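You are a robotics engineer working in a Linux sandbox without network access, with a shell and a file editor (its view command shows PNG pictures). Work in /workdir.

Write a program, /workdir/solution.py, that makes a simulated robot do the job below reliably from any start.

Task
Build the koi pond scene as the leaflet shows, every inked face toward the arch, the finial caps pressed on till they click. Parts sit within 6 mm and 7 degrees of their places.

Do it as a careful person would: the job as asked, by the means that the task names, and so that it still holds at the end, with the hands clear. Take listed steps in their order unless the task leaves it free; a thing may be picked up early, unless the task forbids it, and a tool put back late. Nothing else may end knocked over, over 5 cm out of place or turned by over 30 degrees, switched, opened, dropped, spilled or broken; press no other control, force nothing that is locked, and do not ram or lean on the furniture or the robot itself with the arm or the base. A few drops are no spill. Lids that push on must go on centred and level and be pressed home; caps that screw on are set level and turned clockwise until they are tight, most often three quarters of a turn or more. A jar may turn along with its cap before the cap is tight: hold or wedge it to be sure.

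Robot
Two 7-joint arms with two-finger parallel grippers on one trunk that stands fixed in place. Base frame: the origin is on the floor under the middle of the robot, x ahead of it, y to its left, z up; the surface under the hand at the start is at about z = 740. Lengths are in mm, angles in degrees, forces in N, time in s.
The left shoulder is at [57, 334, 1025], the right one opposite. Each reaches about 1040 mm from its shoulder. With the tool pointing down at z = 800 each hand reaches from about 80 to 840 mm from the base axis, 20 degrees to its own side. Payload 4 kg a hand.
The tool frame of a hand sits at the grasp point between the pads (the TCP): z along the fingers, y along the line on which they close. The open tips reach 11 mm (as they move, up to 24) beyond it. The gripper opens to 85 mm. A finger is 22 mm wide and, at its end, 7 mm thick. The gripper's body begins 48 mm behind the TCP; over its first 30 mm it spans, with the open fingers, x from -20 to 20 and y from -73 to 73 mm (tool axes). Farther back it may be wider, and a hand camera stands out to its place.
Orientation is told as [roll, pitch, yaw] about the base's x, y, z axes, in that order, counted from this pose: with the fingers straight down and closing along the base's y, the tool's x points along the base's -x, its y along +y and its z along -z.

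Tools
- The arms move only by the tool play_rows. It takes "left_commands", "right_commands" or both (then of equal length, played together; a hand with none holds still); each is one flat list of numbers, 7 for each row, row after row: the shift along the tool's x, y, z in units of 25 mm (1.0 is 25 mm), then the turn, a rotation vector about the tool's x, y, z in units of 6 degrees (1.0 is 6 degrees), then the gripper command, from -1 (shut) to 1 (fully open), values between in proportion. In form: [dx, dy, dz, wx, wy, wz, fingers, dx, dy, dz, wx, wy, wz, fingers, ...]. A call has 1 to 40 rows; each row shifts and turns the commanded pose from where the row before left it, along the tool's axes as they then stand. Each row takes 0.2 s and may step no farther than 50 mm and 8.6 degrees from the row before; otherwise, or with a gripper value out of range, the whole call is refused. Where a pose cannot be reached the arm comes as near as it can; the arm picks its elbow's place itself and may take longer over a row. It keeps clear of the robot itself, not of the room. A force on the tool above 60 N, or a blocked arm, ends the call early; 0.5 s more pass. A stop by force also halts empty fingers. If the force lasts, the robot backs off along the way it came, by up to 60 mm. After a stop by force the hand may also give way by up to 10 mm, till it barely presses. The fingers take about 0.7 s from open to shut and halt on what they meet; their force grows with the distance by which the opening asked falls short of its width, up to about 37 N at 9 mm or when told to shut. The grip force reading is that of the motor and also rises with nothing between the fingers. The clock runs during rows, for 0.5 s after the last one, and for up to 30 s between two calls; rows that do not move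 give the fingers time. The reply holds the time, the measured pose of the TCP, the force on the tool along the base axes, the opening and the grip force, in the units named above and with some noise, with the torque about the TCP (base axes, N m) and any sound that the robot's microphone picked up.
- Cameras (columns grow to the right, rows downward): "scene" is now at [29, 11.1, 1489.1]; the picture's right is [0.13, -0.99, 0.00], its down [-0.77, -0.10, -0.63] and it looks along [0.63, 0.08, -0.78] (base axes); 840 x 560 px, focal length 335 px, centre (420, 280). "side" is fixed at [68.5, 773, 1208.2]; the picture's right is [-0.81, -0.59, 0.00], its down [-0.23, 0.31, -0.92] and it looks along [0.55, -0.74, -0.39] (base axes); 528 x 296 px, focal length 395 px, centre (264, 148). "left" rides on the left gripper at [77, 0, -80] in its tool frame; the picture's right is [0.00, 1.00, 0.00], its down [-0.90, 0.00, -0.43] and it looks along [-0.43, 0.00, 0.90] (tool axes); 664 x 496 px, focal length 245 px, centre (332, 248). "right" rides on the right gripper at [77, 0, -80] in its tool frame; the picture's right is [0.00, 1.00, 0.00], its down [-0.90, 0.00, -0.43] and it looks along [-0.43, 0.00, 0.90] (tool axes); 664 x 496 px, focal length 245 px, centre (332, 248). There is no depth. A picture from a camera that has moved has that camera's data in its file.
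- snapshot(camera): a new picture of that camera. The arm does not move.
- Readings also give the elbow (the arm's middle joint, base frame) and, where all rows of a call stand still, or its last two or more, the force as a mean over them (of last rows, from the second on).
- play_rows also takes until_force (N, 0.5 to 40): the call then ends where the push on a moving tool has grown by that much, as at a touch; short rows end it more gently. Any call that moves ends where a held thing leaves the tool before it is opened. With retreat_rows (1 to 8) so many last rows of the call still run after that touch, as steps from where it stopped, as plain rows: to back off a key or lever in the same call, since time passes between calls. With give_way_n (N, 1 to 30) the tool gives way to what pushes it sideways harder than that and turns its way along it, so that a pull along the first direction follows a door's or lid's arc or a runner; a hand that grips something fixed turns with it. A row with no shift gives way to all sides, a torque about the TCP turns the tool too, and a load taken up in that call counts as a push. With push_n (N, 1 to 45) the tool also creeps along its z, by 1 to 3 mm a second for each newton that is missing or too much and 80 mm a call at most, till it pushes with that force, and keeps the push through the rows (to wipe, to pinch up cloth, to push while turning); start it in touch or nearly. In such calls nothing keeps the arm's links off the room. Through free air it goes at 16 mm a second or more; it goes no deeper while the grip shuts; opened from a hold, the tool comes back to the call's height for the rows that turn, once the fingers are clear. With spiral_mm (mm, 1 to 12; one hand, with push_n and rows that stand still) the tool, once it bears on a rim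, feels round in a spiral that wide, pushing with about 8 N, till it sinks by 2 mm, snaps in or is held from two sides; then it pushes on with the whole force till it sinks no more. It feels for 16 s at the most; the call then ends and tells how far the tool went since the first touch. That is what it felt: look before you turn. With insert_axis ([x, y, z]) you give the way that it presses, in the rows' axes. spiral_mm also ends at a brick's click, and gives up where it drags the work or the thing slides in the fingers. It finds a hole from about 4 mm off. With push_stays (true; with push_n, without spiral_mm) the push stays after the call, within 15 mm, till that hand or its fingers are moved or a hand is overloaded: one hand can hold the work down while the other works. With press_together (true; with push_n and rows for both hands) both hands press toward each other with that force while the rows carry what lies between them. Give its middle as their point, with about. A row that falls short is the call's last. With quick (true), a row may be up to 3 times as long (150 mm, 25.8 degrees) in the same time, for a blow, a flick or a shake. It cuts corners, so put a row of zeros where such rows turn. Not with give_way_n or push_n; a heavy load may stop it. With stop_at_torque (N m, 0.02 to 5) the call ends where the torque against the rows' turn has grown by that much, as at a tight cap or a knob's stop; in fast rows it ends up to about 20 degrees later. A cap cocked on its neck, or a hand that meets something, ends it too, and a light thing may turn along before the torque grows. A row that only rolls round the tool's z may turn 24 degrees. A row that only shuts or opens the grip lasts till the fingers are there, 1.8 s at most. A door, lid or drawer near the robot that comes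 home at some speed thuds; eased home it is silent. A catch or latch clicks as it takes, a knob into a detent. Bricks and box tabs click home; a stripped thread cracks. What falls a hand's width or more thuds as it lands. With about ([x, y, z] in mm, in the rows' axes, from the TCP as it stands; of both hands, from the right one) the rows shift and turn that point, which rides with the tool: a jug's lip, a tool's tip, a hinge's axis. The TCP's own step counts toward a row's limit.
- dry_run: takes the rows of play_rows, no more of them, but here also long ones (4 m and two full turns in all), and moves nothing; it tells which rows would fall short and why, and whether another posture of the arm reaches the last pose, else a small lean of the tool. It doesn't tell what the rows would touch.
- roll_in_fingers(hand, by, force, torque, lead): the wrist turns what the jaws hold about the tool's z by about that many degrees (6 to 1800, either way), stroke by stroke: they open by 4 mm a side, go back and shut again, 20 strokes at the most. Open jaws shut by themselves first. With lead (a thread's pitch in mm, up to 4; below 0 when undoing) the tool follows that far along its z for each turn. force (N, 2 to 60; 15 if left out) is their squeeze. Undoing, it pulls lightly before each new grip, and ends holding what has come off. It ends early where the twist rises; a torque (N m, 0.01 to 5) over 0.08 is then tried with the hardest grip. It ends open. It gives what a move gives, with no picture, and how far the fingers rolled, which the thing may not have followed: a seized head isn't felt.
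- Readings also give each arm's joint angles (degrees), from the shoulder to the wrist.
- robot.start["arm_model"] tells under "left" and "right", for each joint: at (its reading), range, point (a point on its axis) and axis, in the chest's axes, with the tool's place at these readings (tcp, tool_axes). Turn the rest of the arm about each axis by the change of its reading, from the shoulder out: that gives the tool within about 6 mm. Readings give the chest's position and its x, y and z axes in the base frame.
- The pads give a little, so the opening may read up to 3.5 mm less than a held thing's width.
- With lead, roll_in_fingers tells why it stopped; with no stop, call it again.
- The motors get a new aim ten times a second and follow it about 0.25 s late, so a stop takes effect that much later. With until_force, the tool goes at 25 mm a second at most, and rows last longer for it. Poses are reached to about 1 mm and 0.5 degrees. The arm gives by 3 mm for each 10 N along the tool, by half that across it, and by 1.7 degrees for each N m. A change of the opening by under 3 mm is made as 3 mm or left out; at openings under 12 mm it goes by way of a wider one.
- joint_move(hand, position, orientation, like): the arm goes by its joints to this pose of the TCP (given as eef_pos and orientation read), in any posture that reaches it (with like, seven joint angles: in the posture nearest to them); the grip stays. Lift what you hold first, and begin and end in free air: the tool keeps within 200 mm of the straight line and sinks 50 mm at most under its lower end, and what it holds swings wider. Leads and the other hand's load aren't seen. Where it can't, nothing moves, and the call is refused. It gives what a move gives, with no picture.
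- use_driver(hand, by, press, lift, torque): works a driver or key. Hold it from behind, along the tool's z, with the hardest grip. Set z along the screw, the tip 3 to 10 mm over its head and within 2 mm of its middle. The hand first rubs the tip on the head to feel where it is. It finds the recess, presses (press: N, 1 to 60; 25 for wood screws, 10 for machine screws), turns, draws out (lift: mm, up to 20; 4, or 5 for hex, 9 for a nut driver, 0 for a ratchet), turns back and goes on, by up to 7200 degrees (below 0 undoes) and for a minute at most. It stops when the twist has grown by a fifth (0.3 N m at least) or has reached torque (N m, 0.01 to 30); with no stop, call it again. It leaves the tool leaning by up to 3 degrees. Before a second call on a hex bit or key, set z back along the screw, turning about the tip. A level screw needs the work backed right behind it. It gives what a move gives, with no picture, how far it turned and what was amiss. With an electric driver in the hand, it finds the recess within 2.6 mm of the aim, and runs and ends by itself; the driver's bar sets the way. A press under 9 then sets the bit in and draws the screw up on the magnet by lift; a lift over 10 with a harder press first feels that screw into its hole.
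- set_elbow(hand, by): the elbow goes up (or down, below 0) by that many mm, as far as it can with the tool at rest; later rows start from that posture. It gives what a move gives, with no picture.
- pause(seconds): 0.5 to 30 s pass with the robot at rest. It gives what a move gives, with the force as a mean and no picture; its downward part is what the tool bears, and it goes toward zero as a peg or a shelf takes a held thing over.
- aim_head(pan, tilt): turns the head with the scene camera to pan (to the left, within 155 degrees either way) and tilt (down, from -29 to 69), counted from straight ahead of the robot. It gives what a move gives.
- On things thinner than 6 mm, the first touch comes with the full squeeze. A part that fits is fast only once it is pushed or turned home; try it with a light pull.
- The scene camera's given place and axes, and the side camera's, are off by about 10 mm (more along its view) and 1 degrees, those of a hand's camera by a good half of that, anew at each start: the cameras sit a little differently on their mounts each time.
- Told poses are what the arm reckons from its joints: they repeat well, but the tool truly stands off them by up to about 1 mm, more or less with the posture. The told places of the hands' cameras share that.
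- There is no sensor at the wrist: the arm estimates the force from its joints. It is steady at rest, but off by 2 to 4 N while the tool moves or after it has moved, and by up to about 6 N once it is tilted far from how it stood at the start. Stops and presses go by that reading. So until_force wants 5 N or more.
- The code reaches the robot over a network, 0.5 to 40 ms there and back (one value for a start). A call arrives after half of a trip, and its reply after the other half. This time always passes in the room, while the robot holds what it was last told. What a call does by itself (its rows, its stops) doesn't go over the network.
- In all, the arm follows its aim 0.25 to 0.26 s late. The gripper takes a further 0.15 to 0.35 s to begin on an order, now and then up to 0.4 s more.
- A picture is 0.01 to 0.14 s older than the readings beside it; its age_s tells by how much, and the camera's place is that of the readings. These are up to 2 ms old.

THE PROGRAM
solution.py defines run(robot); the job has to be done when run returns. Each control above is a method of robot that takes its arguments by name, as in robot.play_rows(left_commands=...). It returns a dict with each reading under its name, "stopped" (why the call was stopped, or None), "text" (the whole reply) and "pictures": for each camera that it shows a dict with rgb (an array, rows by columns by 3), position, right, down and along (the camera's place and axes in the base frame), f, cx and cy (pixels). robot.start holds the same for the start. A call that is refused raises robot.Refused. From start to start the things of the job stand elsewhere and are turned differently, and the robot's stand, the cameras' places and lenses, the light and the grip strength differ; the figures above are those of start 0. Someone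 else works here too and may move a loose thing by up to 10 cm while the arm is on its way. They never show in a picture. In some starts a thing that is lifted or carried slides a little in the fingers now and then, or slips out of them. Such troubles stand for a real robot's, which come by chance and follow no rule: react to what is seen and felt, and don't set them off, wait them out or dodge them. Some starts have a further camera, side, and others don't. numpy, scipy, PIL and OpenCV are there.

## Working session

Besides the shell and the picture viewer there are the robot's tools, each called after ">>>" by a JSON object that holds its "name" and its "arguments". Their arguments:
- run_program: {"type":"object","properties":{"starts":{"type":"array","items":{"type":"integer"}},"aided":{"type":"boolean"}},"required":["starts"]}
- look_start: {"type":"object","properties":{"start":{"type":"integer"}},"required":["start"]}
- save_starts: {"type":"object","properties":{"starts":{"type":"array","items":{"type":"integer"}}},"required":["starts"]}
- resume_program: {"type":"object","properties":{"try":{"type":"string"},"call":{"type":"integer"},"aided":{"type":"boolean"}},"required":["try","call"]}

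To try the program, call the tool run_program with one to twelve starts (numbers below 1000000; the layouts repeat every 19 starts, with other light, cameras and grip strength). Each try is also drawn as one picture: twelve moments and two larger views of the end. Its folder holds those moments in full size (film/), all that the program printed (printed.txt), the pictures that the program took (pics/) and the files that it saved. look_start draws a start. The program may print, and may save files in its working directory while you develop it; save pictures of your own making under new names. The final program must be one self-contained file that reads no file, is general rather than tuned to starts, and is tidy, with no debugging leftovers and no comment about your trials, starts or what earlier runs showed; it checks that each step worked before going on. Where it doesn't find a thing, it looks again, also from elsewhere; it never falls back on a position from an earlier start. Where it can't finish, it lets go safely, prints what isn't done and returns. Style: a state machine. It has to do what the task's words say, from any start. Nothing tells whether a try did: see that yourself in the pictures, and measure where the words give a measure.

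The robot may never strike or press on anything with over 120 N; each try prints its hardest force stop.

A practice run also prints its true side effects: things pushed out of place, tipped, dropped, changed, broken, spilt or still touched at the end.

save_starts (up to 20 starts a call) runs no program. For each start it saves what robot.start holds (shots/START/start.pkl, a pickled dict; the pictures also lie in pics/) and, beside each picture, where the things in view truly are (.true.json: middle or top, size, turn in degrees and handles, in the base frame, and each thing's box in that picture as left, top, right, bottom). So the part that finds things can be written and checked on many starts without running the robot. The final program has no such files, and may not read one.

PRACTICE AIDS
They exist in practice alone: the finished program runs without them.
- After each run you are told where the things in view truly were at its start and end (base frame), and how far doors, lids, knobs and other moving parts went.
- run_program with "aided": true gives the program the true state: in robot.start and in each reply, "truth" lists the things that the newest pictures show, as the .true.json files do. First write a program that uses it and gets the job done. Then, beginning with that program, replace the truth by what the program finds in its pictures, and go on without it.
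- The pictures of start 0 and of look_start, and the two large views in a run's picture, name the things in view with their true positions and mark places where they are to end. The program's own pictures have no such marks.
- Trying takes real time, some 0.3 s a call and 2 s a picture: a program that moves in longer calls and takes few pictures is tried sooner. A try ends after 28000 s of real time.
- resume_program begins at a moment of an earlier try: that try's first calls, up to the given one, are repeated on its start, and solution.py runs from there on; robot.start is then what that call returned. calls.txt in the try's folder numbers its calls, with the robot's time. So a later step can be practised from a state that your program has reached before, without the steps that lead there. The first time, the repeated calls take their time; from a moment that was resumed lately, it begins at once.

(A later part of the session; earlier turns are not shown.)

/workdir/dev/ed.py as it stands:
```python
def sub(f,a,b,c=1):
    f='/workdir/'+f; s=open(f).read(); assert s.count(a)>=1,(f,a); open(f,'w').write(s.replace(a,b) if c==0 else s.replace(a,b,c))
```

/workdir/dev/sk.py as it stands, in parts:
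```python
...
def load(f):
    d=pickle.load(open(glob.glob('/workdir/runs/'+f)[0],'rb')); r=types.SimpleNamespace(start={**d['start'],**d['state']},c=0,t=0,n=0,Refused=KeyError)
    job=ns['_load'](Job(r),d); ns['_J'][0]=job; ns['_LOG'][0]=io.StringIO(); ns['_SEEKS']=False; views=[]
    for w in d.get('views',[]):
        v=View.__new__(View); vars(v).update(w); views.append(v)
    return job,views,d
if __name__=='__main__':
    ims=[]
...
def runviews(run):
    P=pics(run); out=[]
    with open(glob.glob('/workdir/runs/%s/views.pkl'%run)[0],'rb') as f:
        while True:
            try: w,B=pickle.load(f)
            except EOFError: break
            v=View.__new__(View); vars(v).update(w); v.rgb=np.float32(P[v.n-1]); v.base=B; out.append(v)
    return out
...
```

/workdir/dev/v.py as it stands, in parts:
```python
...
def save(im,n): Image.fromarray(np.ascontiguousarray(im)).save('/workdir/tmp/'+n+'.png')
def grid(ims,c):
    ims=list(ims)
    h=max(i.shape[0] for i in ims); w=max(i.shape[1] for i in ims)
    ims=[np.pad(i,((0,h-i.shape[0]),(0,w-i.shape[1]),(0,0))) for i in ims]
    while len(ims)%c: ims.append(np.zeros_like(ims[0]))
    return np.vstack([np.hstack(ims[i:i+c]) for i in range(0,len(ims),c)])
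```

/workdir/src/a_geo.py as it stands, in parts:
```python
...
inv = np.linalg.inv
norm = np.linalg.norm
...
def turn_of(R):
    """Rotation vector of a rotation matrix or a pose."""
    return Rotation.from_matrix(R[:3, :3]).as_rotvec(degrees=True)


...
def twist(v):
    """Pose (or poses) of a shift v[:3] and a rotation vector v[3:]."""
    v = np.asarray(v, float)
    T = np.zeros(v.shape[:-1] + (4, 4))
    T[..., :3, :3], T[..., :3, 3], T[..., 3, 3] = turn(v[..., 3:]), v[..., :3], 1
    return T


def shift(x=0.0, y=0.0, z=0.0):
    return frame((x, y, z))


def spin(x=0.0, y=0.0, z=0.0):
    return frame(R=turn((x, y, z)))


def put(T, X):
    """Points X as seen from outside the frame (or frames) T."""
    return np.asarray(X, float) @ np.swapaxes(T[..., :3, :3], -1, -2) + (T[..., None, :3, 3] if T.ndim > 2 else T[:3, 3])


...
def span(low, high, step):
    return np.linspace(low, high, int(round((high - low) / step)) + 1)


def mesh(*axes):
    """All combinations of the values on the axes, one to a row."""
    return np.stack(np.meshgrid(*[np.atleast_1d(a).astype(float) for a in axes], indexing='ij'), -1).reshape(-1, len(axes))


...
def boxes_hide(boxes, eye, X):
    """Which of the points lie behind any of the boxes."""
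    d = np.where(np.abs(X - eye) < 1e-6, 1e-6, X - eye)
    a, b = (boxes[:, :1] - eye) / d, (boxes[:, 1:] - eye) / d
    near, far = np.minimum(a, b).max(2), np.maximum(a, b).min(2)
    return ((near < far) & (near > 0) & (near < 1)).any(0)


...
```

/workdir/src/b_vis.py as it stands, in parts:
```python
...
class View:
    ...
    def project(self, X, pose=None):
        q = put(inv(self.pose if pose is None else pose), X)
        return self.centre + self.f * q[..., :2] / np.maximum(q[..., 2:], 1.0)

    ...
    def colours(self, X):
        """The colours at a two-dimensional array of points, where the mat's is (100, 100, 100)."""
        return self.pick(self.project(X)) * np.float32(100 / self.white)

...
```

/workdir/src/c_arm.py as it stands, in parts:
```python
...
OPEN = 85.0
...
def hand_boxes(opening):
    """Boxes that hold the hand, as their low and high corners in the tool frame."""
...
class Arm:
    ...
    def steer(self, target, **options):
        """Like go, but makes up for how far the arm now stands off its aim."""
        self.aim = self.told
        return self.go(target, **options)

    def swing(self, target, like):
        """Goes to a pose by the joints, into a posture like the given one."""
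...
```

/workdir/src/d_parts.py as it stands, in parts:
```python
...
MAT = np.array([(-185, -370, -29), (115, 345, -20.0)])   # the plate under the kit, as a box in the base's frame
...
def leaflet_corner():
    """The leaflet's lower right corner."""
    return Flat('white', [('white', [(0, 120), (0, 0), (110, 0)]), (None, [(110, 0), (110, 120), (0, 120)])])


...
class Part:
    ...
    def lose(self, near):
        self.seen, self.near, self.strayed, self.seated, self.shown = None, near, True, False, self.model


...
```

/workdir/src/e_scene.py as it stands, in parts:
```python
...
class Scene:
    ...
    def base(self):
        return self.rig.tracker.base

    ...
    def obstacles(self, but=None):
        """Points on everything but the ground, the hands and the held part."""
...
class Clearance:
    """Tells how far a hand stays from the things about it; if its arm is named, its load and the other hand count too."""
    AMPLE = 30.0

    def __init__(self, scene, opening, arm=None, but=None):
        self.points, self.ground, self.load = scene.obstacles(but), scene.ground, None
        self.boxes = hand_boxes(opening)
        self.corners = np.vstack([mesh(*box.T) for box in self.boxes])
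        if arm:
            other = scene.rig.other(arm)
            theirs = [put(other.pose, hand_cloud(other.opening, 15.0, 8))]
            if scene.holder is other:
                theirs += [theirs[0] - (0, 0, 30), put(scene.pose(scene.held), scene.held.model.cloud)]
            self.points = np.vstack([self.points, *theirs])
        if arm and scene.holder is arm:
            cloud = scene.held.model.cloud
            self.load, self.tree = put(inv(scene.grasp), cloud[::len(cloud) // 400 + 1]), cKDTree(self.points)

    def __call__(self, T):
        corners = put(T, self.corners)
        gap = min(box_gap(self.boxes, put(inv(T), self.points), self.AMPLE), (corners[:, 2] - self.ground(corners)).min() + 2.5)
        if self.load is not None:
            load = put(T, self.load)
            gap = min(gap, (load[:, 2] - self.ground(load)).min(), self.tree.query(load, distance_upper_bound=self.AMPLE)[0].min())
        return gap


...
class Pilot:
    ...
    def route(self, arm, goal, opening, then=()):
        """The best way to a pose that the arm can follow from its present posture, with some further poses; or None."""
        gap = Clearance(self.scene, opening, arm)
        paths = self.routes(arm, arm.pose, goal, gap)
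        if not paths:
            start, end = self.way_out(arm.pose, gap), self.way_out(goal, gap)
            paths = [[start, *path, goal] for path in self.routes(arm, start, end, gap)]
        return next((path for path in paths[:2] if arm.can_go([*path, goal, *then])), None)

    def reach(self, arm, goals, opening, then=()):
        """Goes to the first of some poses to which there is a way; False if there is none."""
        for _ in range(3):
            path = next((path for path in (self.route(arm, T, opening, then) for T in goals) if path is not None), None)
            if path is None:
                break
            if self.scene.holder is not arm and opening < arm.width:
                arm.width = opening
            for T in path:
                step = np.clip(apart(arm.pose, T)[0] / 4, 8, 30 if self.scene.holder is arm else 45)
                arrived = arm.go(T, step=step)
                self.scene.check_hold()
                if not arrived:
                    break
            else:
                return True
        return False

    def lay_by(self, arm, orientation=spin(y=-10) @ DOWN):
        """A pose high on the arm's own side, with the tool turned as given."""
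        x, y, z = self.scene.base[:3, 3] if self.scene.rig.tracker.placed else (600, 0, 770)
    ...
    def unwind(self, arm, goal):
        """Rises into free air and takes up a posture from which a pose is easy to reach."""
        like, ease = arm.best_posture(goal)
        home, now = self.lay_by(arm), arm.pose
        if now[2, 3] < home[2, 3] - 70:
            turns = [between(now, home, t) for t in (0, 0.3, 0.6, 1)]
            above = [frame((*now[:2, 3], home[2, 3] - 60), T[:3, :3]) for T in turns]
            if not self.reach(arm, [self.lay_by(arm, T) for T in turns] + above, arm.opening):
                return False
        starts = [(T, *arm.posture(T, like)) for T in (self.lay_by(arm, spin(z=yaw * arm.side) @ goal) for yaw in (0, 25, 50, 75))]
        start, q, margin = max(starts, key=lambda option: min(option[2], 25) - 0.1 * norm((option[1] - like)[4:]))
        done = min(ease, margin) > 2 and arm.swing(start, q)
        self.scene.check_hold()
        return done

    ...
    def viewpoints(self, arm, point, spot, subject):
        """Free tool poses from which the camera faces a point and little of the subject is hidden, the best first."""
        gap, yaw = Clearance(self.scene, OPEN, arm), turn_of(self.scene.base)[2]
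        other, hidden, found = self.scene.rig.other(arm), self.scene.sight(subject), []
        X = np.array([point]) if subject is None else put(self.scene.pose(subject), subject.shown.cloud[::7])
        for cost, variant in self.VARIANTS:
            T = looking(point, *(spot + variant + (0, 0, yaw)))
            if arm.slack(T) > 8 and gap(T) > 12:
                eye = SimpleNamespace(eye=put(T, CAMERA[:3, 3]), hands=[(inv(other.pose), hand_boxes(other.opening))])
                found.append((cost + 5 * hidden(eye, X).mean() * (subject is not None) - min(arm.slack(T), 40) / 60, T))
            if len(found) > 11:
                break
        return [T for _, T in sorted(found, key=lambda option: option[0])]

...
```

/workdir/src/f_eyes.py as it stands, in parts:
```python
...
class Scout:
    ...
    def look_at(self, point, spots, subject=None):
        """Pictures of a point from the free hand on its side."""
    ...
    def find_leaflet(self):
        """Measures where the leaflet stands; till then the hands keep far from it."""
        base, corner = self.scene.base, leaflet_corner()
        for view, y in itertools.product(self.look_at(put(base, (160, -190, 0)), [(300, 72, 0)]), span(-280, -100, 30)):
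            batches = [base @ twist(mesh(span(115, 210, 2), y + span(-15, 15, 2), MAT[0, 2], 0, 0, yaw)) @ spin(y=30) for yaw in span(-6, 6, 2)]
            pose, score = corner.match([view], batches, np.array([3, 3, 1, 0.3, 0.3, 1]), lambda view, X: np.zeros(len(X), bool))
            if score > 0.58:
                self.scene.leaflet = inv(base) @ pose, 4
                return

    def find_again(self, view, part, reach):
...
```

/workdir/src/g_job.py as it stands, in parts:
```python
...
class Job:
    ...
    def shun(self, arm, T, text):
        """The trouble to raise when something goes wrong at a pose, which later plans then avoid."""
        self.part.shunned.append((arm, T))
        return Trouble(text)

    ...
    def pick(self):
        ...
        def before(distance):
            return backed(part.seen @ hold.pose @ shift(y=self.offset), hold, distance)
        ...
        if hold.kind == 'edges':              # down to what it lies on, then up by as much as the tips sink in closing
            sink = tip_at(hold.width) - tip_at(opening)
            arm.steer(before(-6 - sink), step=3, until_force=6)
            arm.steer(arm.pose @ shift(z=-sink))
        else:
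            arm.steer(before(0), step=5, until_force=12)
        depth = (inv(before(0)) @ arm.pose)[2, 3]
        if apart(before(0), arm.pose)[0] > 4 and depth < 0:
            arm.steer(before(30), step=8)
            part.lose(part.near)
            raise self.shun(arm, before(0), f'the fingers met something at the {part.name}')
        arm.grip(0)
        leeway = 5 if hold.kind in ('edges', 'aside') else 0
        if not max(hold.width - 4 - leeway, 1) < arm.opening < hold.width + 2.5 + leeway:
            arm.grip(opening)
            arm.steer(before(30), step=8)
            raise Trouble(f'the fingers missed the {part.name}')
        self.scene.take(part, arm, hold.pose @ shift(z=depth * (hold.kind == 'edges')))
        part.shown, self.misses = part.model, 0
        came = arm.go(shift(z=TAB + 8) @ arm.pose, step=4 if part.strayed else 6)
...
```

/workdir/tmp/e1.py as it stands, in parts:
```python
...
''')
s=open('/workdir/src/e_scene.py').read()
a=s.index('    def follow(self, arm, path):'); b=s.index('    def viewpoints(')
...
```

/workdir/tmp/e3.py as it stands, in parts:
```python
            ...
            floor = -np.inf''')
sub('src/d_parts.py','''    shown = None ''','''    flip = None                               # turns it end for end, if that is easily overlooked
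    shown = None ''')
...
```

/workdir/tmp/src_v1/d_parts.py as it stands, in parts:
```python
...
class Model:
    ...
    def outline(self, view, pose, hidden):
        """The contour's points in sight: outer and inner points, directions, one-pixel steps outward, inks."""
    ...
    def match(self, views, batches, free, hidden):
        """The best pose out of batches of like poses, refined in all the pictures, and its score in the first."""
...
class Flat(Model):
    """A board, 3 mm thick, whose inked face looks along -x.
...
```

```bash
cd /workdir/dev; export OMP_NUM_THREADS=1 OPENBLAS_NUM_THREADS=1; grep -n "leaflet" ../runs/019_start{3,11,15}/notes.txt | head -30; cat > lf2.py <<'E'
from sk import *
ims=[]
for run,c in ('019_start11',(133,-190)),('019_start15',(143,-260)),('019_start3',(171.6,-193)):
    L=[l for l in open('/workdir/runs/%s/notes.txt'%run)]
    k=[i for i,l in enumerate(L) if 'match leaflet' in l][0]; n=int([l for l in L[:k] if ' look ' in l][-1].split('#')[1].split()[0])
    v=[v for v in runviews(run) if v.n==n][0]; B=v.base
    pose=B@shift(*c,-29)@spin(y=30)
    for name,X in ('in foot',mesh(0,span(10,100,3),4)),('out foot',mesh(0,span(10,100,3),-5)),('in side',mesh(0,4,span(10,110,3))),('out side',mesh(0,-5,span(10,110,3))):
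        print(run,name,np.median(v.colours(put(pose,X)[None])[0],0).round())
    p=v.project(put(pose,(0,40,40))).astype(int); im=np.uint8(v.rgb)[max(0,p[1]-110):p[1]+110,max(0,p[0]-130):p[0]+130][::-1,::-1]
    ims.append(cv2.resize(im,(520,440),interpolation=cv2.INTER_CUBIC))
save(grid(ims,3),'a')
E
python lf2.py
```

```text
../runs/019_start3/notes.txt:30:  44   48.4     match leaflet 1 0.18 [ 115.1  -294.79  -28.62   -0.1    30.05    0.11]
../runs/019_start3/notes.txt:31:  44   48.4     match leaflet 1 0.26 [ 174.74 -233.52  -27.68   -1.84   29.92    2.75]
../runs/019_start3/notes.txt:32:  44   48.4     match leaflet 1 0.38 [ 172.05 -203.86  -27.99   -1.21   29.97    1.85]
../runs/019_start3/notes.txt:33:  44   48.4     match leaflet 1 0.80 [ 171.57 -193.22  -28.41   -0.46   30.      2.28]
../runs/019_start11/notes.txt:28:  40   40.8     match leaflet 1 0.20 [ 116.88 -269.62  -29.71    0.06   29.98    0.05]
../runs/019_start11/notes.txt:29:  40   40.8     match leaflet 1 0.22 [ 116.93 -237.44  -29.82    0.05   29.99   -0.04]
../runs/019_start11/notes.txt:30:  40   40.8     match leaflet 1 0.22 [ 116.7  -220.06  -29.74    0.09   29.97   -0.41]
../runs/019_start11/notes.txt:31:  40   40.8     match leaflet 1 0.36 [ 116.81 -182.64  -29.77    0.12   30.     -0.45]
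../runs/019_start11/notes.txt:32:  40   40.8     match leaflet 1 0.33 [ 210.93 -172.18  -29.26   -0.06   29.96   -1.81]
../runs/019_start11/notes.txt:33:  40   40.8     match leaflet 1 0.52 [ 212.79 -114.36  -29.95    0.57   29.97   -0.95]
../runs/019_start11/notes.txt:34:  40   40.8     match leaflet 1 0.59 [213.09 -94.72 -29.94   0.83  30.04  -0.96]
../runs/019_start15/notes.txt:30:  44   48.6     match leaflet 1 0.35 [ 146.39 -261.99  -28.34    1.55   29.43    3.35]
../runs/019_start15/notes.txt:31:  44   48.6     match leaflet 1 0.42 [ 142.49 -260.37  -28.21    0.66   29.92   -3.23]
../runs/019_start15/notes.txt:32:  44   48.6     match leaflet 1 0.28 [ 143.79 -235.41  -27.9    -0.67   29.97   -4.18]
../runs/019_start15/notes.txt:33:  44   48.6     match leaflet 1 0.29 [ 146.5  -194.65  -29.      1.38   29.97   -2.77]
../runs/019_start15/notes.txt:34:  44   48.6     match leaflet 1 0.36 [ 148.79 -148.83  -27.61    0.37   30.     -3.14]
../runs/019_start15/notes.txt:35:  44   48.6     match leaflet 1 0.38 [ 118.28 -116.07  -30.45    0.18   30.05    0.08]
../runs/019_start15/notes.txt:36:  44   48.6     match leaflet 1 0.72 [ 151.71 -104.69  -29.68    1.95   29.85   -2.18]
019_start11 in foot [103.  94.  84.]
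019_start11 out foot [114. 103.  91.]
019_start11 in side [106.  96.  84.]
019_start11 out side [120. 109.  93.]
019_start15 in foot [90. 82. 79.]
019_start15 out foot [99. 90. 79.]
019_start15 in side [121. 118. 115.]
019_start15 out side [114. 102.  86.]
019_start3 in foot [115. 112. 109.]
019_start3 out foot [88. 80. 70.]
019_start3 in side [144. 140. 138.]
019_start3 out side [129. 112.  89.]
```

View /workdir/tmp/a.png

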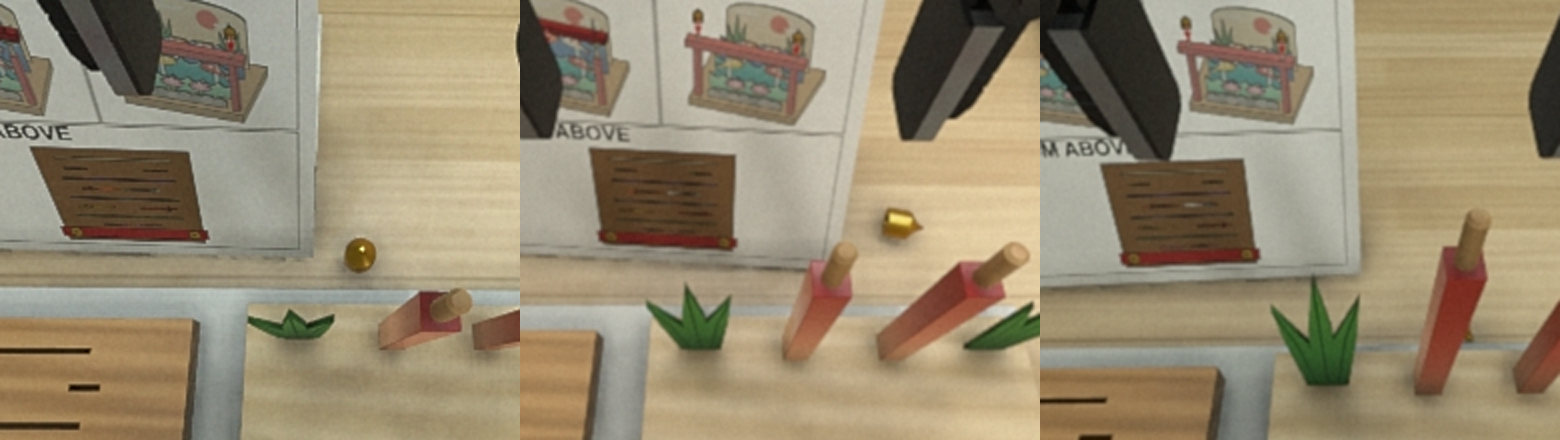

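```bash
cd /workdir/dev; export OMP_NUM_THREADS=1 OPENBLAS_NUM_THREADS=1; cat > lf2.py <<'E'
from sk import *
ims=[]
def lview(run):
    L=[l for l in open('/workdir/runs/%s/notes.txt'%run)]
    k=[i for i,l in enumerate(L) if 'match leaflet' in l][0]; n=int([l for l in L[:k] if ' look ' in l][-1].split('#')[1].split()[0])
    return [v for v in runviews(run) if v.n==n][0]
if __name__=='__main__':
  for run,c in ('019_start3',(171.57,-193.22,-28.41,-0.46,30.,2.28)),('019_start15',(142.49,-260.37,-28.21,0.66,29.92,-3.23)):
    v=lview(run); pose=v.base@twist(c); s=3.5
    ys=200-np.arange(int(220*s))/s; zs=190-np.arange(int(200*s))/s
    X=put(pose,mesh(-1.5,ys,zs)).reshape(len(ys),len(zs),3).transpose(1,0,2)
    im=np.uint8(v.pick(v.project(X.reshape(-1,3)).reshape(len(zs),len(ys),2),method=cv2.INTER_CUBIC).clip(0,255)).copy()
    for y in range(-20,200,10):
        for z in range(-10,190,10): cv2.circle(im,(int((200-y)*s),int((190-z)*s)),2 if y%50==0 and z%50==0 else 1,(255,0,255) if y%50 or z%50 else (0,0,255),-1)
    ims.append(im)
    for name,X in ('brown',mesh(0,span(72,76,1),span(30,60,3))),('red',mesh(0,span(75,105,3),15)),('paper',mesh(0,span(15,45,3),40)):
        print(run,name,np.median(v.colours(put(pose,X)[None])[0],0).round())
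  save(grid(ims,2),'a')
E
python lf2.py
```

```text
019_start3 brown [74. 54. 37.]
019_start3 red [77. 28. 25.]
019_start3 paper [135. 131. 129.]
019_start15 brown [60. 44. 29.]
019_start15 red [58. 21. 19.]
019_start15 paper [111. 107. 104.]
```

View /workdir/tmp/a.png

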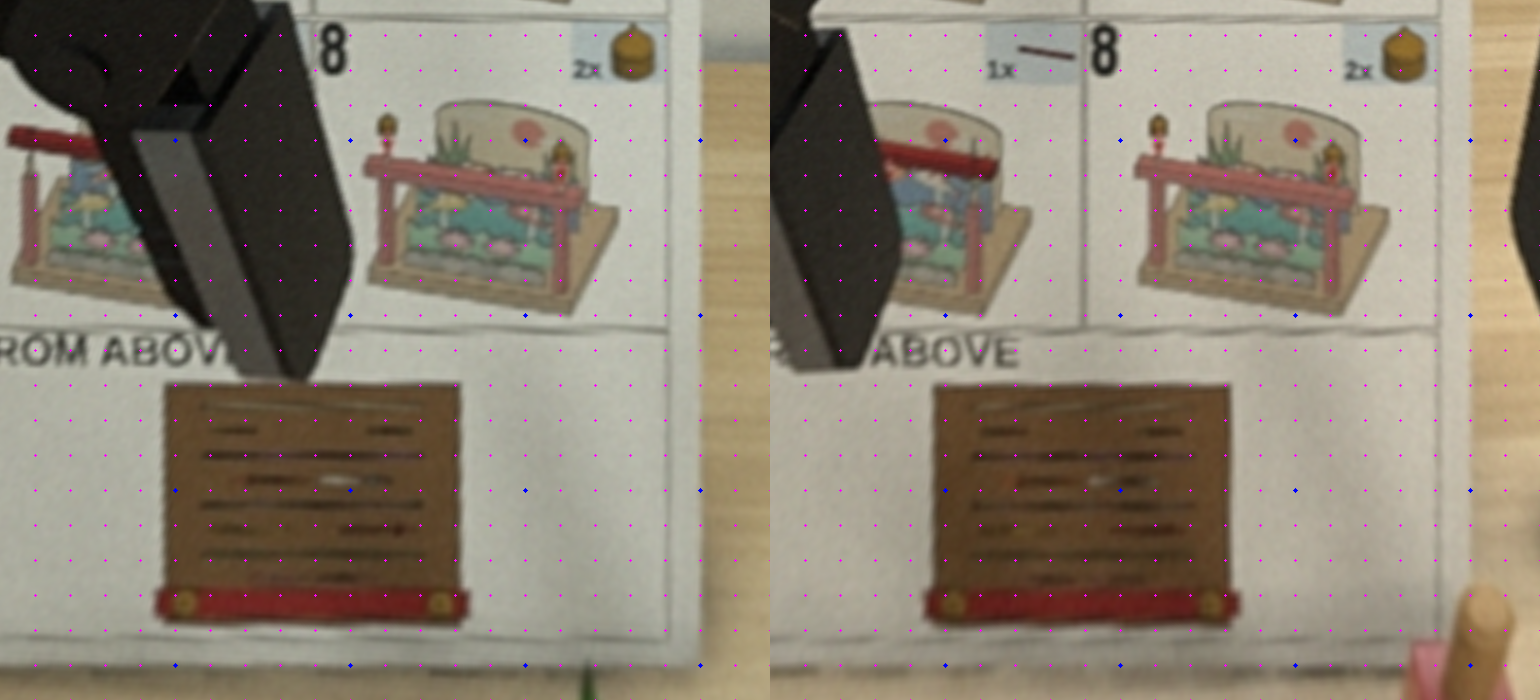

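```bash
cd /workdir/dev; export OMP_NUM_THREADS=1 OPENBLAS_NUM_THREADS=1; PYTHONPATH=.:$PYTHONPATH python - <<'E'
from ed import sub
sub('src/d_parts.py','''    """The leaflet's lower right corner."""
    return Flat('white', [('white', [(0, 120), (0, 0), (110, 0)]), (None, [(110, 0), (110, 120), (0, 120)])])''','''    """The leaflet's lower right corner, with its drawing of the scene from above."""
    return Flat('white', [(None, [(0, 0), (160, 0), (160, 90), (0, 90), (0, 0)])],
                [('peg', [(152.8, 22), (152.8, 80.5), (68.7, 80.5), (68.7, 22)]), ('red', [(66.5, 21.5), (66.5, 12.5), (155.3, 12.5), (155.3, 21.5)])])''')
E
cat > lf3.py <<'E'
from lf2 import *
ims=[]
def test(v,name):
    model,base=leaflet_corner(),v.base; t=time.time()
    batches = [base @ twist(mesh(span(115, 210, 2), span(-290, -100, 2), MAT[0, 2], 0, 0, yaw)) @ spin(y=30) for yaw in span(-6, 6, 3)]
    def hid(view,X):
        r=np.zeros(len(X),bool)
        for undo,boxes in view.hands: r|=boxes_hide(boxes,put(undo,view.eye),put(undo,X))
        return r
    for h in (lambda v,X:np.zeros(len(X),bool)),:
        pose,score=model.match([v],batches,np.array([3,3,1,.3,.3,1]),h); D=inv(base)@pose; print(name,'%.2f'%score,np.r_[D[:3,3],turn_of(D)],'%.1f'%(time.time()-t))
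    im=np.uint8(v.rgb).copy()
    for q in v.project(put(pose,model.outline(v,pose,h)[0])): cv2.circle(im,np.int32(q),1,(255,0,255),-1)
    ims.append(cv2.resize(im[::-1,::-1],None,fx=.75,fy=.75))
job,_,d=load('019_start3/ck267*')
for run in '019_start3','019_start11','019_start15':
    V=runviews(run); n=lview(run).n
    for v in V:
        if v.n in (n-2,n-1,n): test(v,run+' %d'%v.n)
save(grid(ims,3),'a')
E
python lf3.py
```

```text
019_start3 8 0.78 [ 176.71 -194.56  -28.08   -0.73   29.97    5.72] 0.3
019_start3 9 0.65 [ 174.01 -193.29  -25.74   -1.64   30.6     3.38] 0.3
019_start3 10 0.85 [ 168.51 -194.96  -24.26   -1.03   30.37    2.15] 0.3
019_start11 7 0.81 [ 146.55 -184.59  -28.9     0.77   29.99    4.93] 0.2
019_start11 8 0.85 [ 134.74 -184.3   -24.31    0.5    30.24   -1.4 ] 0.3
019_start11 9 0.78 [ 135.79 -183.61  -25.7     0.72   30.37   -0.98] 0.2
019_start15 8 0.28 [ 160.66 -262.58  -28.03   -0.79   29.97    3.45] 0.2
019_start15 9 0.65 [ 142.   -260.83  -25.89    0.39   30.26   -2.42] 0.2
019_start15 10 0.73 [ 140.2  -261.    -24.45    0.43   30.18   -3.11] 0.2
```

View /workdir/tmp/a.png

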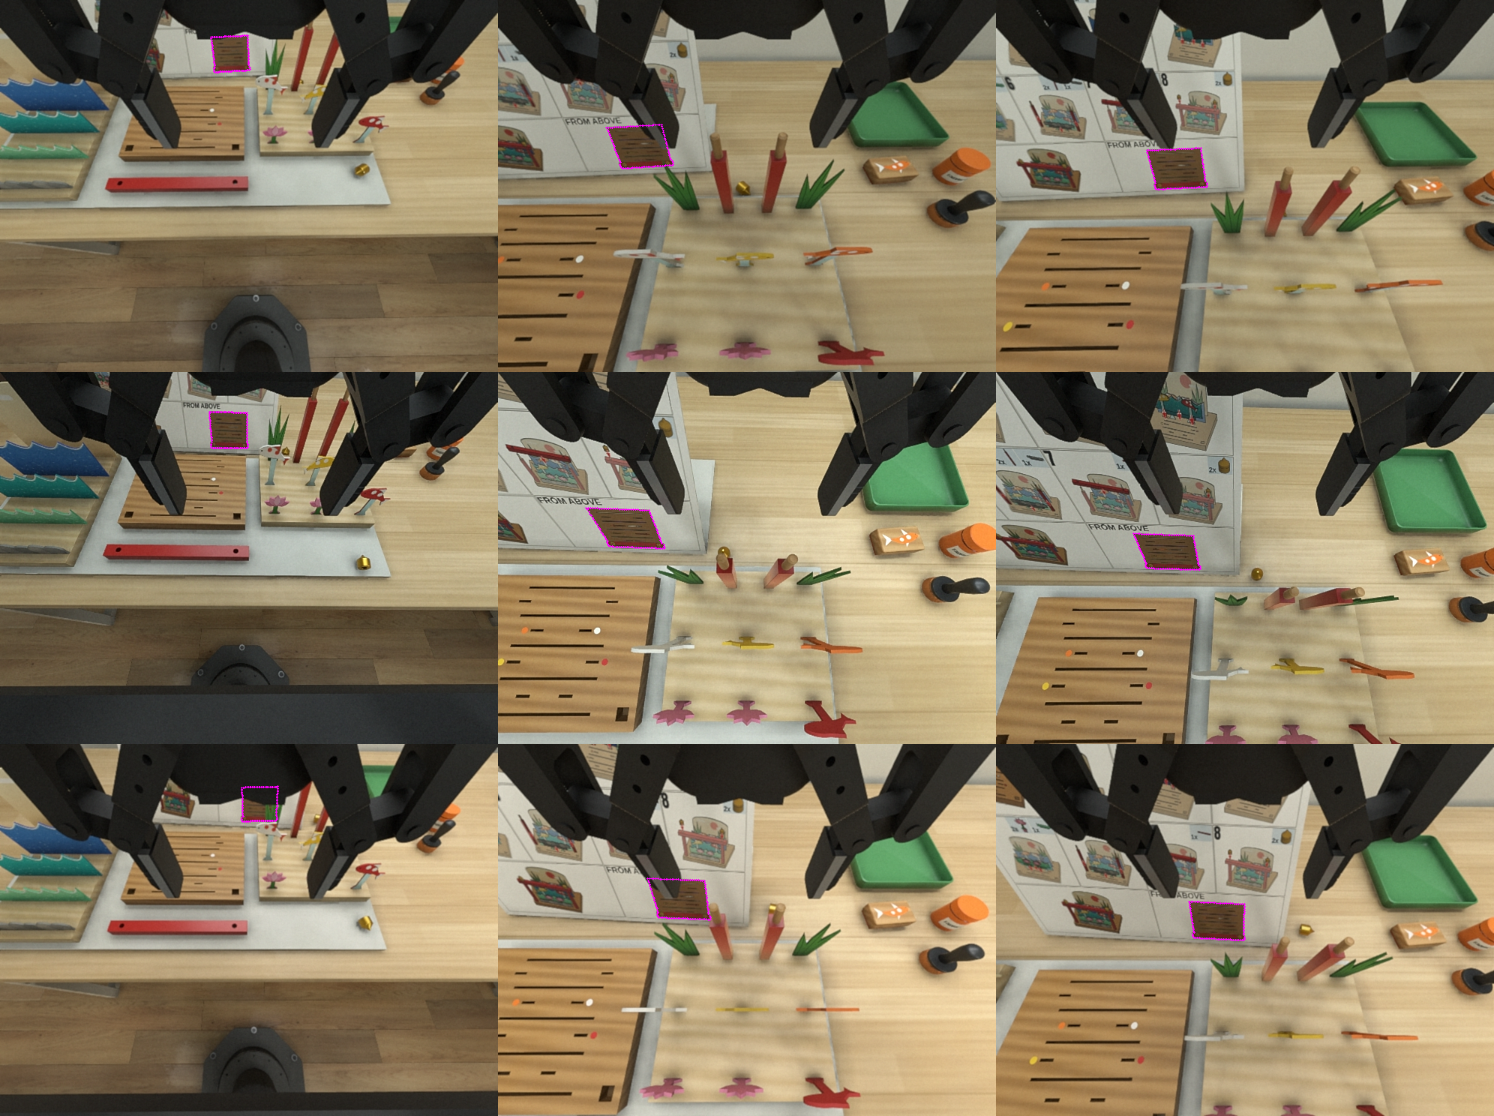

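```bash
cd /workdir/dev; export OMP_NUM_THREADS=1 OPENBLAS_NUM_THREADS=1; PYTHONPATH=.:$PYTHONPATH python - <<'E'
from ed import sub
sub('src/f_eyes.py','''        for view, y in itertools.product(self.look_at(put(base, (160, -190, 0)), [(300, 72, 0)]), span(-280, -100, 30)):
            batches = [base @ twist(mesh(span(115, 210, 2), y + span(-15, 15, 2), MAT[0, 2], 0, 0, yaw)) @ spin(y=30) for yaw in span(-6, 6, 2)]
            pose, score = corner.match([view], batches, np.array([3, 3, 1, 0.3, 0.3, 1]), lambda view, X: np.zeros(len(X), bool))
            if score > 0.58:
                self.scene.leaflet = inv(base) @ pose, 4
                return
''','''        batches = [base @ twist(mesh(span(115, 230, 2), span(-310, -80, 2), MAT[0, 2], 0, 0, yaw)) @ spin(y=30) for yaw in span(-9, 9, 3)]
        for view in self.look_at(put(base, (160, -180, 0)), [(300, 72, 0)]):
            pose, score = corner.match([view], batches, np.array([1, 3, 1, 0.2, 0.2, 1]), lambda view, X: np.zeros(len(X), bool))
            if score > 0.5:
                self.scene.leaflet = inv(base) @ pose, 4
''')
sub('src/e_scene.py','''    """Tells how far a hand stays from the things about it; if its arm is named, its load and the other hand count too."""
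    AMPLE = 30.0

    def __init__(self, scene, opening, arm=None, but=None):
        self.points, self.ground, self.load = scene.obstacles(but), scene.ground, None
        self.boxes = hand_boxes(opening)
''','''    """Tells how far a hand with these openings stays from the things about it.

    If its arm is named, its load and the other hand count too.
    """
    AMPLE = 30.0

    def __init__(self, scene, openings, arm=None, but=None):
        self.points, self.ground, self.load = scene.obstacles(but), scene.ground, None
        self.boxes = np.vstack([hand_boxes(opening) for opening in np.atleast_1d(openings)])
''')
sub('src/e_scene.py','''        gap, yaw = Clearance(self.scene, OPEN, arm), turn_of(self.scene.base)[2]''','''        gap, yaw = Clearance(self.scene, np.arange(OPEN, min(arm.opening, OPEN) - 12, -25).clip(0), arm), turn_of(self.scene.base)[2]''')
sub('src/e_scene.py','''        gap = Clearance(self.scene, opening, arm)
        paths = self.routes''','''        gap = Clearance(self.scene, opening, arm)
        if gap(goal) < -3:
            return None
        paths = self.routes''')
sub('src/e_scene.py','''        for _ in range(3):
            path = next((path for path in (self.route(arm, T, opening, then) for T in goals) if path is not None), None)
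            if path is None:
                break
''','''        for _ in range(3):
            goal, path = next(((T, path) for T in goals for path in [self.route(arm, T, opening, then)] if path is not None), (None, None))
            if path is None:
                break
''')
sub('src/e_scene.py','''                if not arrived:
                    break
            else:
                return True
        return False
''','''                if not arrived:
                    break
            else:
                return True
            if self.scene.rig.state['stopped']:
                goals = [T for T in goals if T is not goal]
        return False
''')
sub('src/e_scene.py','''        start, q, margin = max(starts, key=lambda option: min(option[2], 25) - 0.1 * norm((option[1] - like)[4:]))
        done = min(ease, margin) > 2 and arm.swing(start, q)
''','''        starts.sort(key=lambda option: 0.1 * norm((option[1] - like)[4:]) - min(option[2], 25))
        done = any(min(ease, margin) > 2 and arm.swing(start, q) for start, q, margin in starts)
''')
sub('src/g_job.py','''            arm.steer(before(30), step=8)
            part.lose(part.near)
            raise self.shun(arm, before(0), f'the fingers met something at the {part.name}')
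''','''            trouble = self.shun(arm, before(0), f'the fingers met something at the {part.name}')
            arm.steer(before(30), step=8)
            part.lose(part.near)
            raise trouble
''')
E
grep -n "seek\|^ *[0-9]* *[0-9.]* [A-Z]" ../runs/019_start11/notes.txt | sed -n '1,200p' | cut -c1-170 | tail -62; python sk.py '019_start11/seek176_*' '019_start11/seek218_*' '019_start11/seek257_*' '019_start11/seek352_*' '019_start11/seek369_*' '019_start11/seek436_19*' '019_start11/seek502_26*'
```

```text
124: 176  200.4 PICK beam  real 351
129: 184  213.7 CONSIDER beam [ -70.2    -0.39 -111.66    0.24   -0.19    0.52] real 369
131: 184  213.7 CARRY beam [ -70.2    -0.39 -111.66    0.24   -0.19    0.52] real 369
132: 188  218.7 ALIGN beam [ 0.16  0.36 39.64  0.03 -0.1   0.13] real 379
138: 198  227.3 INSERT beam [ 0.08 -0.71 39.82 -0.2  -0.2   0.01] real 398
143: 202  233.2 RELEASE beam [ 0.94  2.34  0.76  0.08 -0.1  -0.05] real 413
145: 204  236.0 CHECK beam  real 418
149: 206  237.0 LOCATE left cap  real 421
152: 218  251.4     seek cap 2 0.77 [-172.33 -319.9   -10.33    6.28   89.84   -6.28] low -0.0 real 445
153: 218  251.4 PLAN left cap  real 445
155: 218  251.4 PICK left cap  real 446
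162: 231  280.2 CONSIDER left cap [ -95.39 -418.56 -118.73    5.72   89.64   -5.84] real 495
164: 231  280.2 CARRY left cap [ 418.56  -95.39 -118.73  -63.7    72.39   63.88] real 495
165: 235  292.5 FEEL left cap [ 0.24  0.02 23.31  0.46 -0.11 -0.25] real 528
168: 239  297.1 PRESS left cap [-0.07 -0.13  4.27 -0.08 -0.12  0.34] real 542
170: 241  300.6 RELEASE left cap [ 0.36  0.88  1.82  0.19 -1.53  0.41] real 556
172: 243  303.3 CHECK left cap  real 561
176: 245  304.3 LOCATE right cap  real 564
179: 257  319.2     seek cap 2 0.66 [ 133.01 -219.16  -20.63  -42.94   82.37   42.94] low -10.3 real 590
180: 257  319.2 PLAN right cap  real 590
182: 257  319.2 PICK right cap  real 590
190: 277  354.2 CONSIDER right cap [ 119.16  210.36 -129.32 -105.16   36.69  105.53] real 638
192: 277  354.2 CARRY right cap [-169.55 -172.35 -129.32   41.64   82.67  -41.3 ] real 638
193: 281  362.1 FEEL right cap [-0.31 -1.24 23.02  0.3  -0.21 -0.14] real 655
207: 331  420.7 RECOVER right cap the right cap does not find its peg [ 5.96 -0.42 23.15  0.1  -0.   -0.11] real 759
208: 331  420.7 SET_DOWN right cap [ 5.96 -0.42 23.15  0.1  -0.   -0.11] real 759
211: 338  444.4 LOCATE right cap  real 806
214: 352  461.3     seek cap 2 0.59 [-139.34  111.66  -13.44  -38.39   83.93   38.39] low -3.1 real 831
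215: 352  461.3 SEARCH right cap  real 831
217: 359  470.2     seek cap 1 0.96 [-140.02  109.08  -10.3   -42.51   82.53   42.51] low 0.0 real 843
218: 359  470.2 LOCATE right cap  real 843
221: 369  481.1     seek cap 2 0.57 [-139.52  111.23  -12.89  -39.55   83.55   39.55] low -2.6 real 860
222: 369  481.1 SEARCH right cap  real 860
224: 375  489.2     seek cap 1 0.96 [-139.75  108.84  -10.3   -44.23   81.89   44.23] low -0.0 real 872
225: 375  489.2 LOCATE right cap  real 872
228: 385  499.8     seek cap 2 0.58 [-139.36  111.47  -13.54  -39.48   83.58   39.48] low -3.2 real 892
229: 385  499.8 SEARCH right cap  real 892
231: 391  507.1     seek cap 1 0.96 [-139.94  109.09  -10.3   -42.92   82.38   42.92] low 0.0 real 902
232: 391  507.1 LOCATE right cap  real 902
235: 401  517.5     seek cap 2 0.57 [-139.15  111.08  -13.28  -40.77   83.14   40.77] low -3.0 real 919
236: 401  517.5 SEARCH right cap  real 919
238: 407  525.1     seek cap 1 0.95 [-140.01  108.87  -10.3   -43.08   82.32   43.08] low -0.0 real 931
249: 436  554.3     seek cap 4 0.37 [-151.69  116.32   -9.34  -29.3     4.04  169.78] low 7.4 real 981
250: 436  554.3     seek cap 4 0.25 [-168.28   39.52   86.2   -83.11  130.61   16.78] low 82.8 real 986
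255: 454  581.5     seek cap 4 0.13 [-147.58  147.73   15.86  -30.26  145.21   -0.98] low 13.4 real 1033
256: 454  581.5     seek cap 4 0.19 [-132.34  174.09   98.53  -80.16  143.48   -4.51] low 93.3 real 1037
261: 475  613.9     seek cap 4 0.35 [-25.24  43.11  -6.32 -57.    90.84  66.68] low 2.0 real 1083
262: 475  613.9     seek cap 4 0.21 [-66.2    9.51  37.68 -57.47  64.28  56.93] low 48.2 real 1087
267: 502  656.4     seek cap 4 0.49 [ 70.67  53.7   -9.19  54.78  37.85 -92.35] low 2.5 real 1159
268: 502  656.4     seek cap 4 0.31 [-24.54  62.36  56.81 -42.84 124.46  21.05] low 59.5 real 1164
269: 502  656.4 RECOVER right cap the right cap is not to be seen  real 1164
270: 502  656.4 LOCATE right cap  real 1164
275: 522  683.8     seek cap 4 0.82 [-134.81  116.09  -19.55   -1.31   -0.54   57.54] low 0.2 real 1205
276: 522  683.8 PLAN right cap  real 1205
278: 522  683.8 PICK right cap  real 1212
285: 535  724.9 CONSIDER right cap [ 224.54    0.56 -128.86   -1.46   -0.19 -107.12] real 1262
287: 535  724.9 CARRY right cap [ 217.03  -57.58 -128.86   -1.54    0.01 -122.12] real 1262
288: 539  734.8 FEEL right cap [-0.24 -0.07 21.75  0.13 -0.01  0.32] real 1285
291: 543  739.6 PRESS right cap [ 0.46 -0.54  2.67 -0.51 -0.12 -0.16] real 1299
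293: 545  743.9 RELEASE right cap [-0.06 -0.81 -0.83 -0.42 -0.12 -0.32] real 1313
295: 547  746.5 CHECK right cap  real 1320
299: 549  747.5 FINISH   real 1323
```

View /workdir/tmp/sk.png

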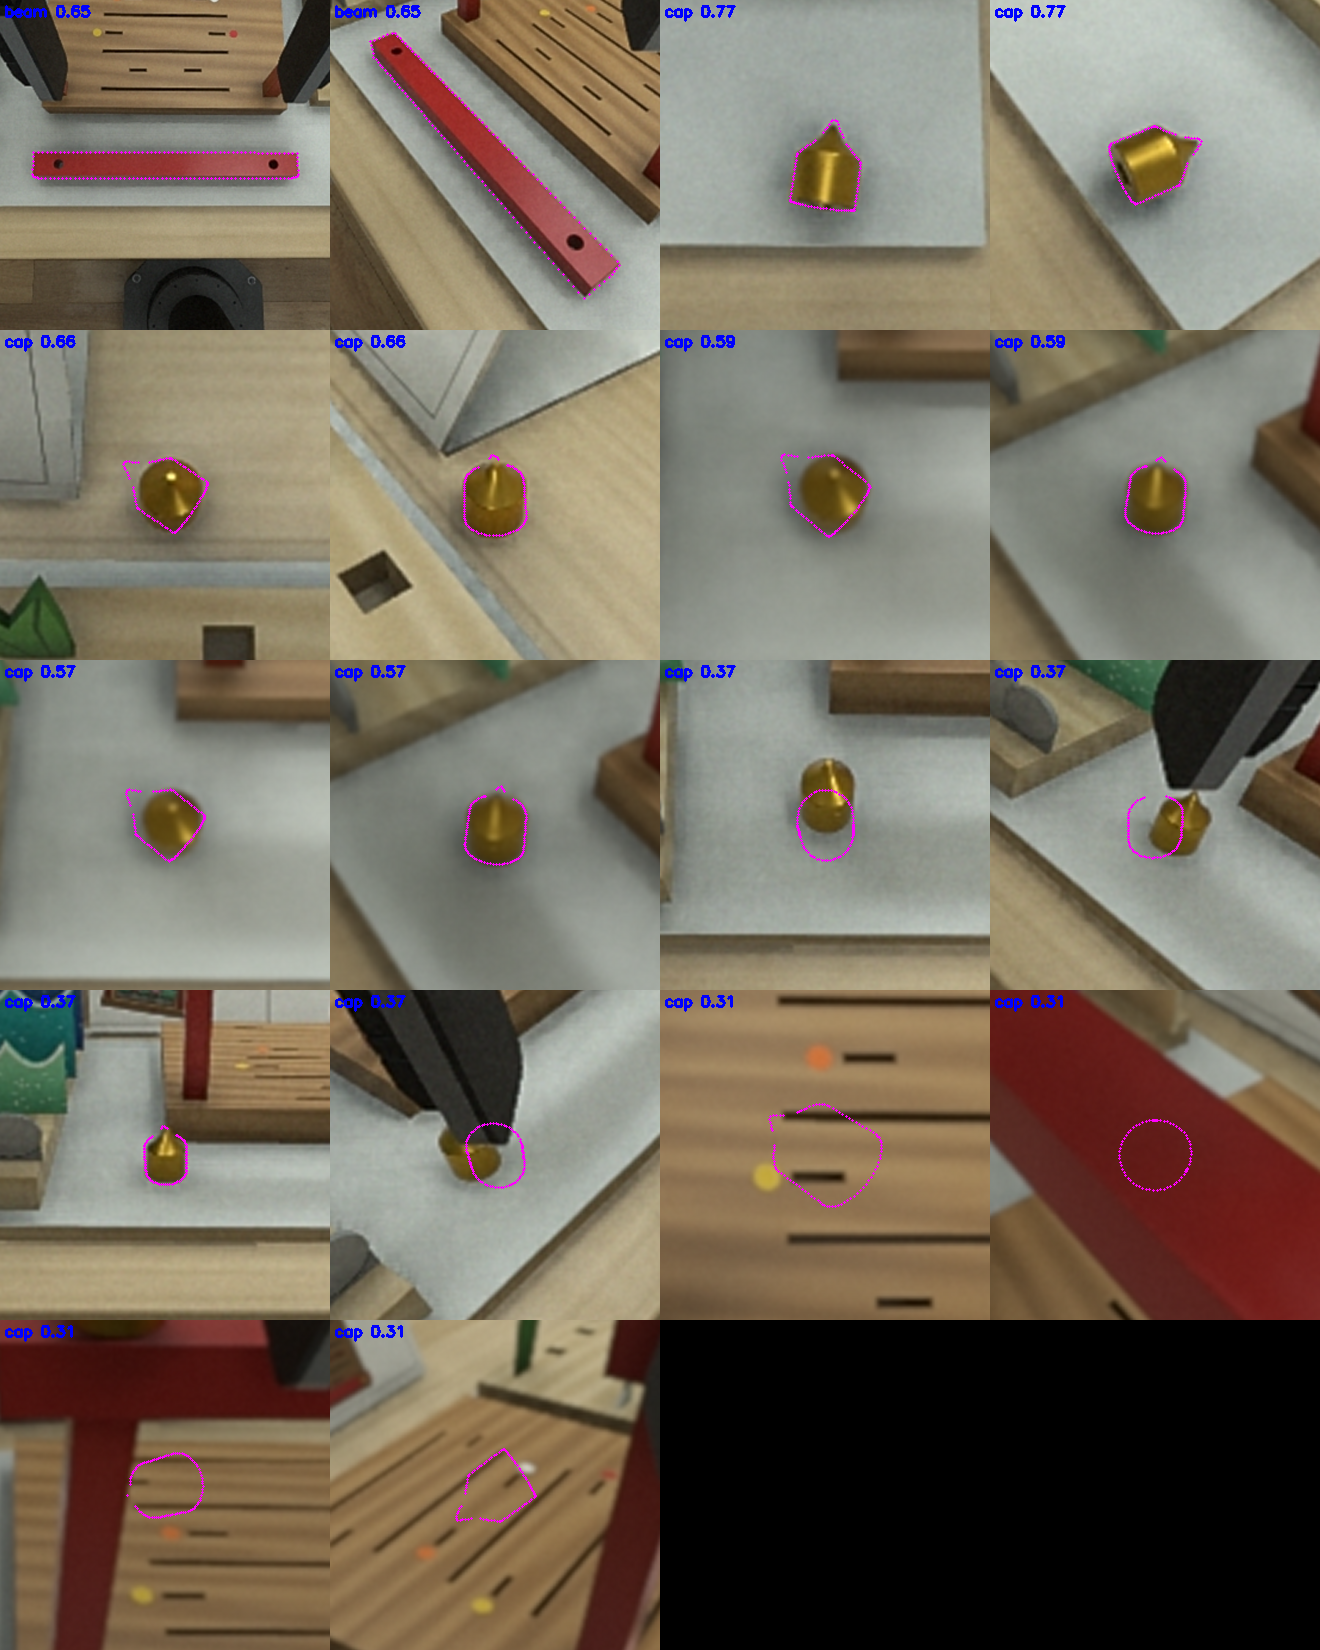

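```bash
cd /workdir/dev; grep -h "seek cap 1" ../runs/01[89]*/notes.txt | cut -c1-120; grep -n "seek\|plan\|RECOVER" ../runs/019_start3/notes.txt | tail -12 | cut -c1-200; cat dd.py | head -40
```

```text
  36   37.2     seek cap 1 0.86 [-152.92 -245.71  -10.98   30.66   86.16  -30.66] low -0.7 real 50
  36   37.2     seek cap 1 0.80 [-132.23 -328.45  -10.98   36.26   84.6   -36.26] low -0.7 real 51
  36   40.6     seek cap 1 0.82 [-125.46 -324.04  -10.28   45.     81.6   -45.  ] low 0.0 real 55
  36   40.6     seek cap 1 0.37 [ -58.75  107.32  -10.28 -115.8    21.49  115.8 ] low 0.0 real 55
  40   45.0     seek cap 1 0.81 [ 127.64 -242.85  -10.26  101.07   41.5  -101.07] low 0.0 real 61
  32   32.8     seek cap 1 0.83 [-172.83 -318.89  -10.57    7.38   89.78   -7.38] low -0.3 real 51
  32   32.8     seek cap 1 0.47 [-72.69 111.09 -10.57  -1.4   89.99   1.4 ] low -0.3 real 51
  36   37.5     seek cap 1 0.84 [ 136.96 -206.23  -10.31   97.99   44.97  -97.99] low -0.0 real 60
 359  470.2     seek cap 1 0.96 [-140.02  109.08  -10.3   -42.51   82.53   42.51] low 0.0 real 843
 375  489.2     seek cap 1 0.96 [-139.75  108.84  -10.3   -44.23   81.89   44.23] low -0.0 real 872
 391  507.1     seek cap 1 0.96 [-139.94  109.09  -10.3   -42.92   82.38   42.92] low 0.0 real 902
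 407  525.1     seek cap 1 0.95 [-140.01  108.87  -10.3   -43.08   82.32   43.08] low -0.0 real 931
  36   40.5     seek cap 1 0.73 [-128.44 -337.57  -10.5   121.08   12.47 -121.08] low -0.2 real 65
  36   40.5     seek cap 1 0.52 [-72.64 111.53 -10.5    3.49  89.95  -3.49] low -0.2 real 65
  40   44.9     seek cap 1 0.01 [ 178.44 -310.97  -10.16  -50.62   79.3    50.62] low 0.1 real 73
 233  284.8     seek cap 1 0.62 [-81.48 114.03 -10.3   98.64  44.26 -98.64] low -0.0 real 512
 271  348.4     seek cap 1 0.59 [-83.5  114.37 -10.32  89.92  53.14 -89.92] low -0.0 real 616
 275  353.4     seek cap 1 0.69 [ 167.86 -294.81  -10.32   80.2    61.5   -80.2 ] low -0.0 real 622
  36   40.7     seek cap 1 0.82 [-124.71 -324.35  -10.94   46.08   81.18  -46.08] low -0.6 real 64
  36   40.7     seek cap 1 0.43 [-72.34 111.67 -10.94   0.26  90.    -0.26] low -0.6 real 64
  40   45.3     seek cap 1 0.81 [ 127.76 -242.83  -10.12  101.1    41.47 -101.1 ] low 0.2 real 72
99: 156  182.9     seek beam 2 0.65 [-146.95    0.06  -21.09    0.      0.      0.06] low -1.1 real 301
101: 156  182.9   plan right usual w 22.0 off 0 tips [0.   0.   4.41] z [-0.    0.17 -0.98] part [-146.95    0.06  -21.09    0.      0.      0.06]
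137: 221  260.0     seek cap 2 0.68 [-117.48 -336.     -9.74  -89.74   53.32   89.74] low 0.6 real 448
139: 221  260.0   plan right usual w 19.4 off 0 tips [ 4.44  0.   12.34] z [ 0.16 -0.3  -0.94] part [-117.48 -336.     -9.74  -89.74   53.32   89.74]
167: 267  320.2     seek cap 2 0.85 [ 133.86 -242.93  -19.41  101.54   40.95 -101.54] low -9.1 real 584
169: 267  320.2 RECOVER right cap there is no way to hold the right cap  real 585
177: 283  329.8     seek cap 2 0.82 [ 133.9  -242.89  -19.55  101.48   41.03 -101.48] low -9.3 real 601
179: 283  329.8 RECOVER right cap there is no way to hold the right cap  real 602
187: 299  339.2     seek cap 2 0.79 [ 133.83 -242.81  -19.33  101.33   41.2  -101.33] low -9.0 real 618
189: 299  339.2 RECOVER right cap there is no way to hold the right cap  real 619
197: 315  348.1     seek cap 2 0.81 [ 134.09 -243.17  -19.53  103.5    38.61 -103.5 ] low -9.2 real 636
199: 315  348.1 RECOVER right cap there is no way to hold the right cap  real 637
from logv import *; from v import *
import types, time
ns={}; exec(compile(source(),'sol','exec'),ns); g=types.SimpleNamespace(**ns); globals().update({k:v for k,v in ns.items() if k[0]!='_' and k not in ('run','main','setup','source','note')})
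ORDER=[p.name for p in kit()]
FILES=sorted(glob.glob('/workdir/runs/*/drop_*.pkl'),key=lambda f:(f.split('/')[3],ORDER.index(f.split('drop_')[1][:-4].replace('_',' ').rstrip('0123456789'))))
ST=pickle.load(open('/workdir/shots/0/start.pkl','rb'))
def case(k):
    d=pickle.load(open(FILES[k],'rb')); job=Job(types.SimpleNamespace(start=ST,c=0,t=0,n=0)); B=d['base']; job.tracker.place_base(np.r_[B[:3,3],turn_of(B)[2]])
    ns['_J'][0]=job; ns['_LOG'][0]=io.StringIO()
    for p,(a,b) in zip(job.scene.parts,d['parts']): p.seen,p.seated=a,b
    job.scene.racks=d['racks']; views=[]
    for w in d['views']:
        v=View.__new__(View); vars(v).update(w); views.append(v)
    job.part=job.scene.parts[ORDER.index(d['part'])]; job.part.fell=d['fell']
    return job,job.part,views
def survey(run,f='s_%s'):
    d=pickle.load(open('/workdir/tmp/'+f%run+'.pkl','rb')); job=Job(types.SimpleNamespace(start=ST,c=0,t=0,n=0)); B=d['base']; job.tracker.place_base(np.r_[B[:3,3],turn_of(B)[2]])
    ns['_J'][0]=job; ns['_LOG'][0]=io.StringIO(); views=[]
    for w in d['views']:
        v=View.__new__(View); vars(v).update(w); views.append(v)
    return job,views
```

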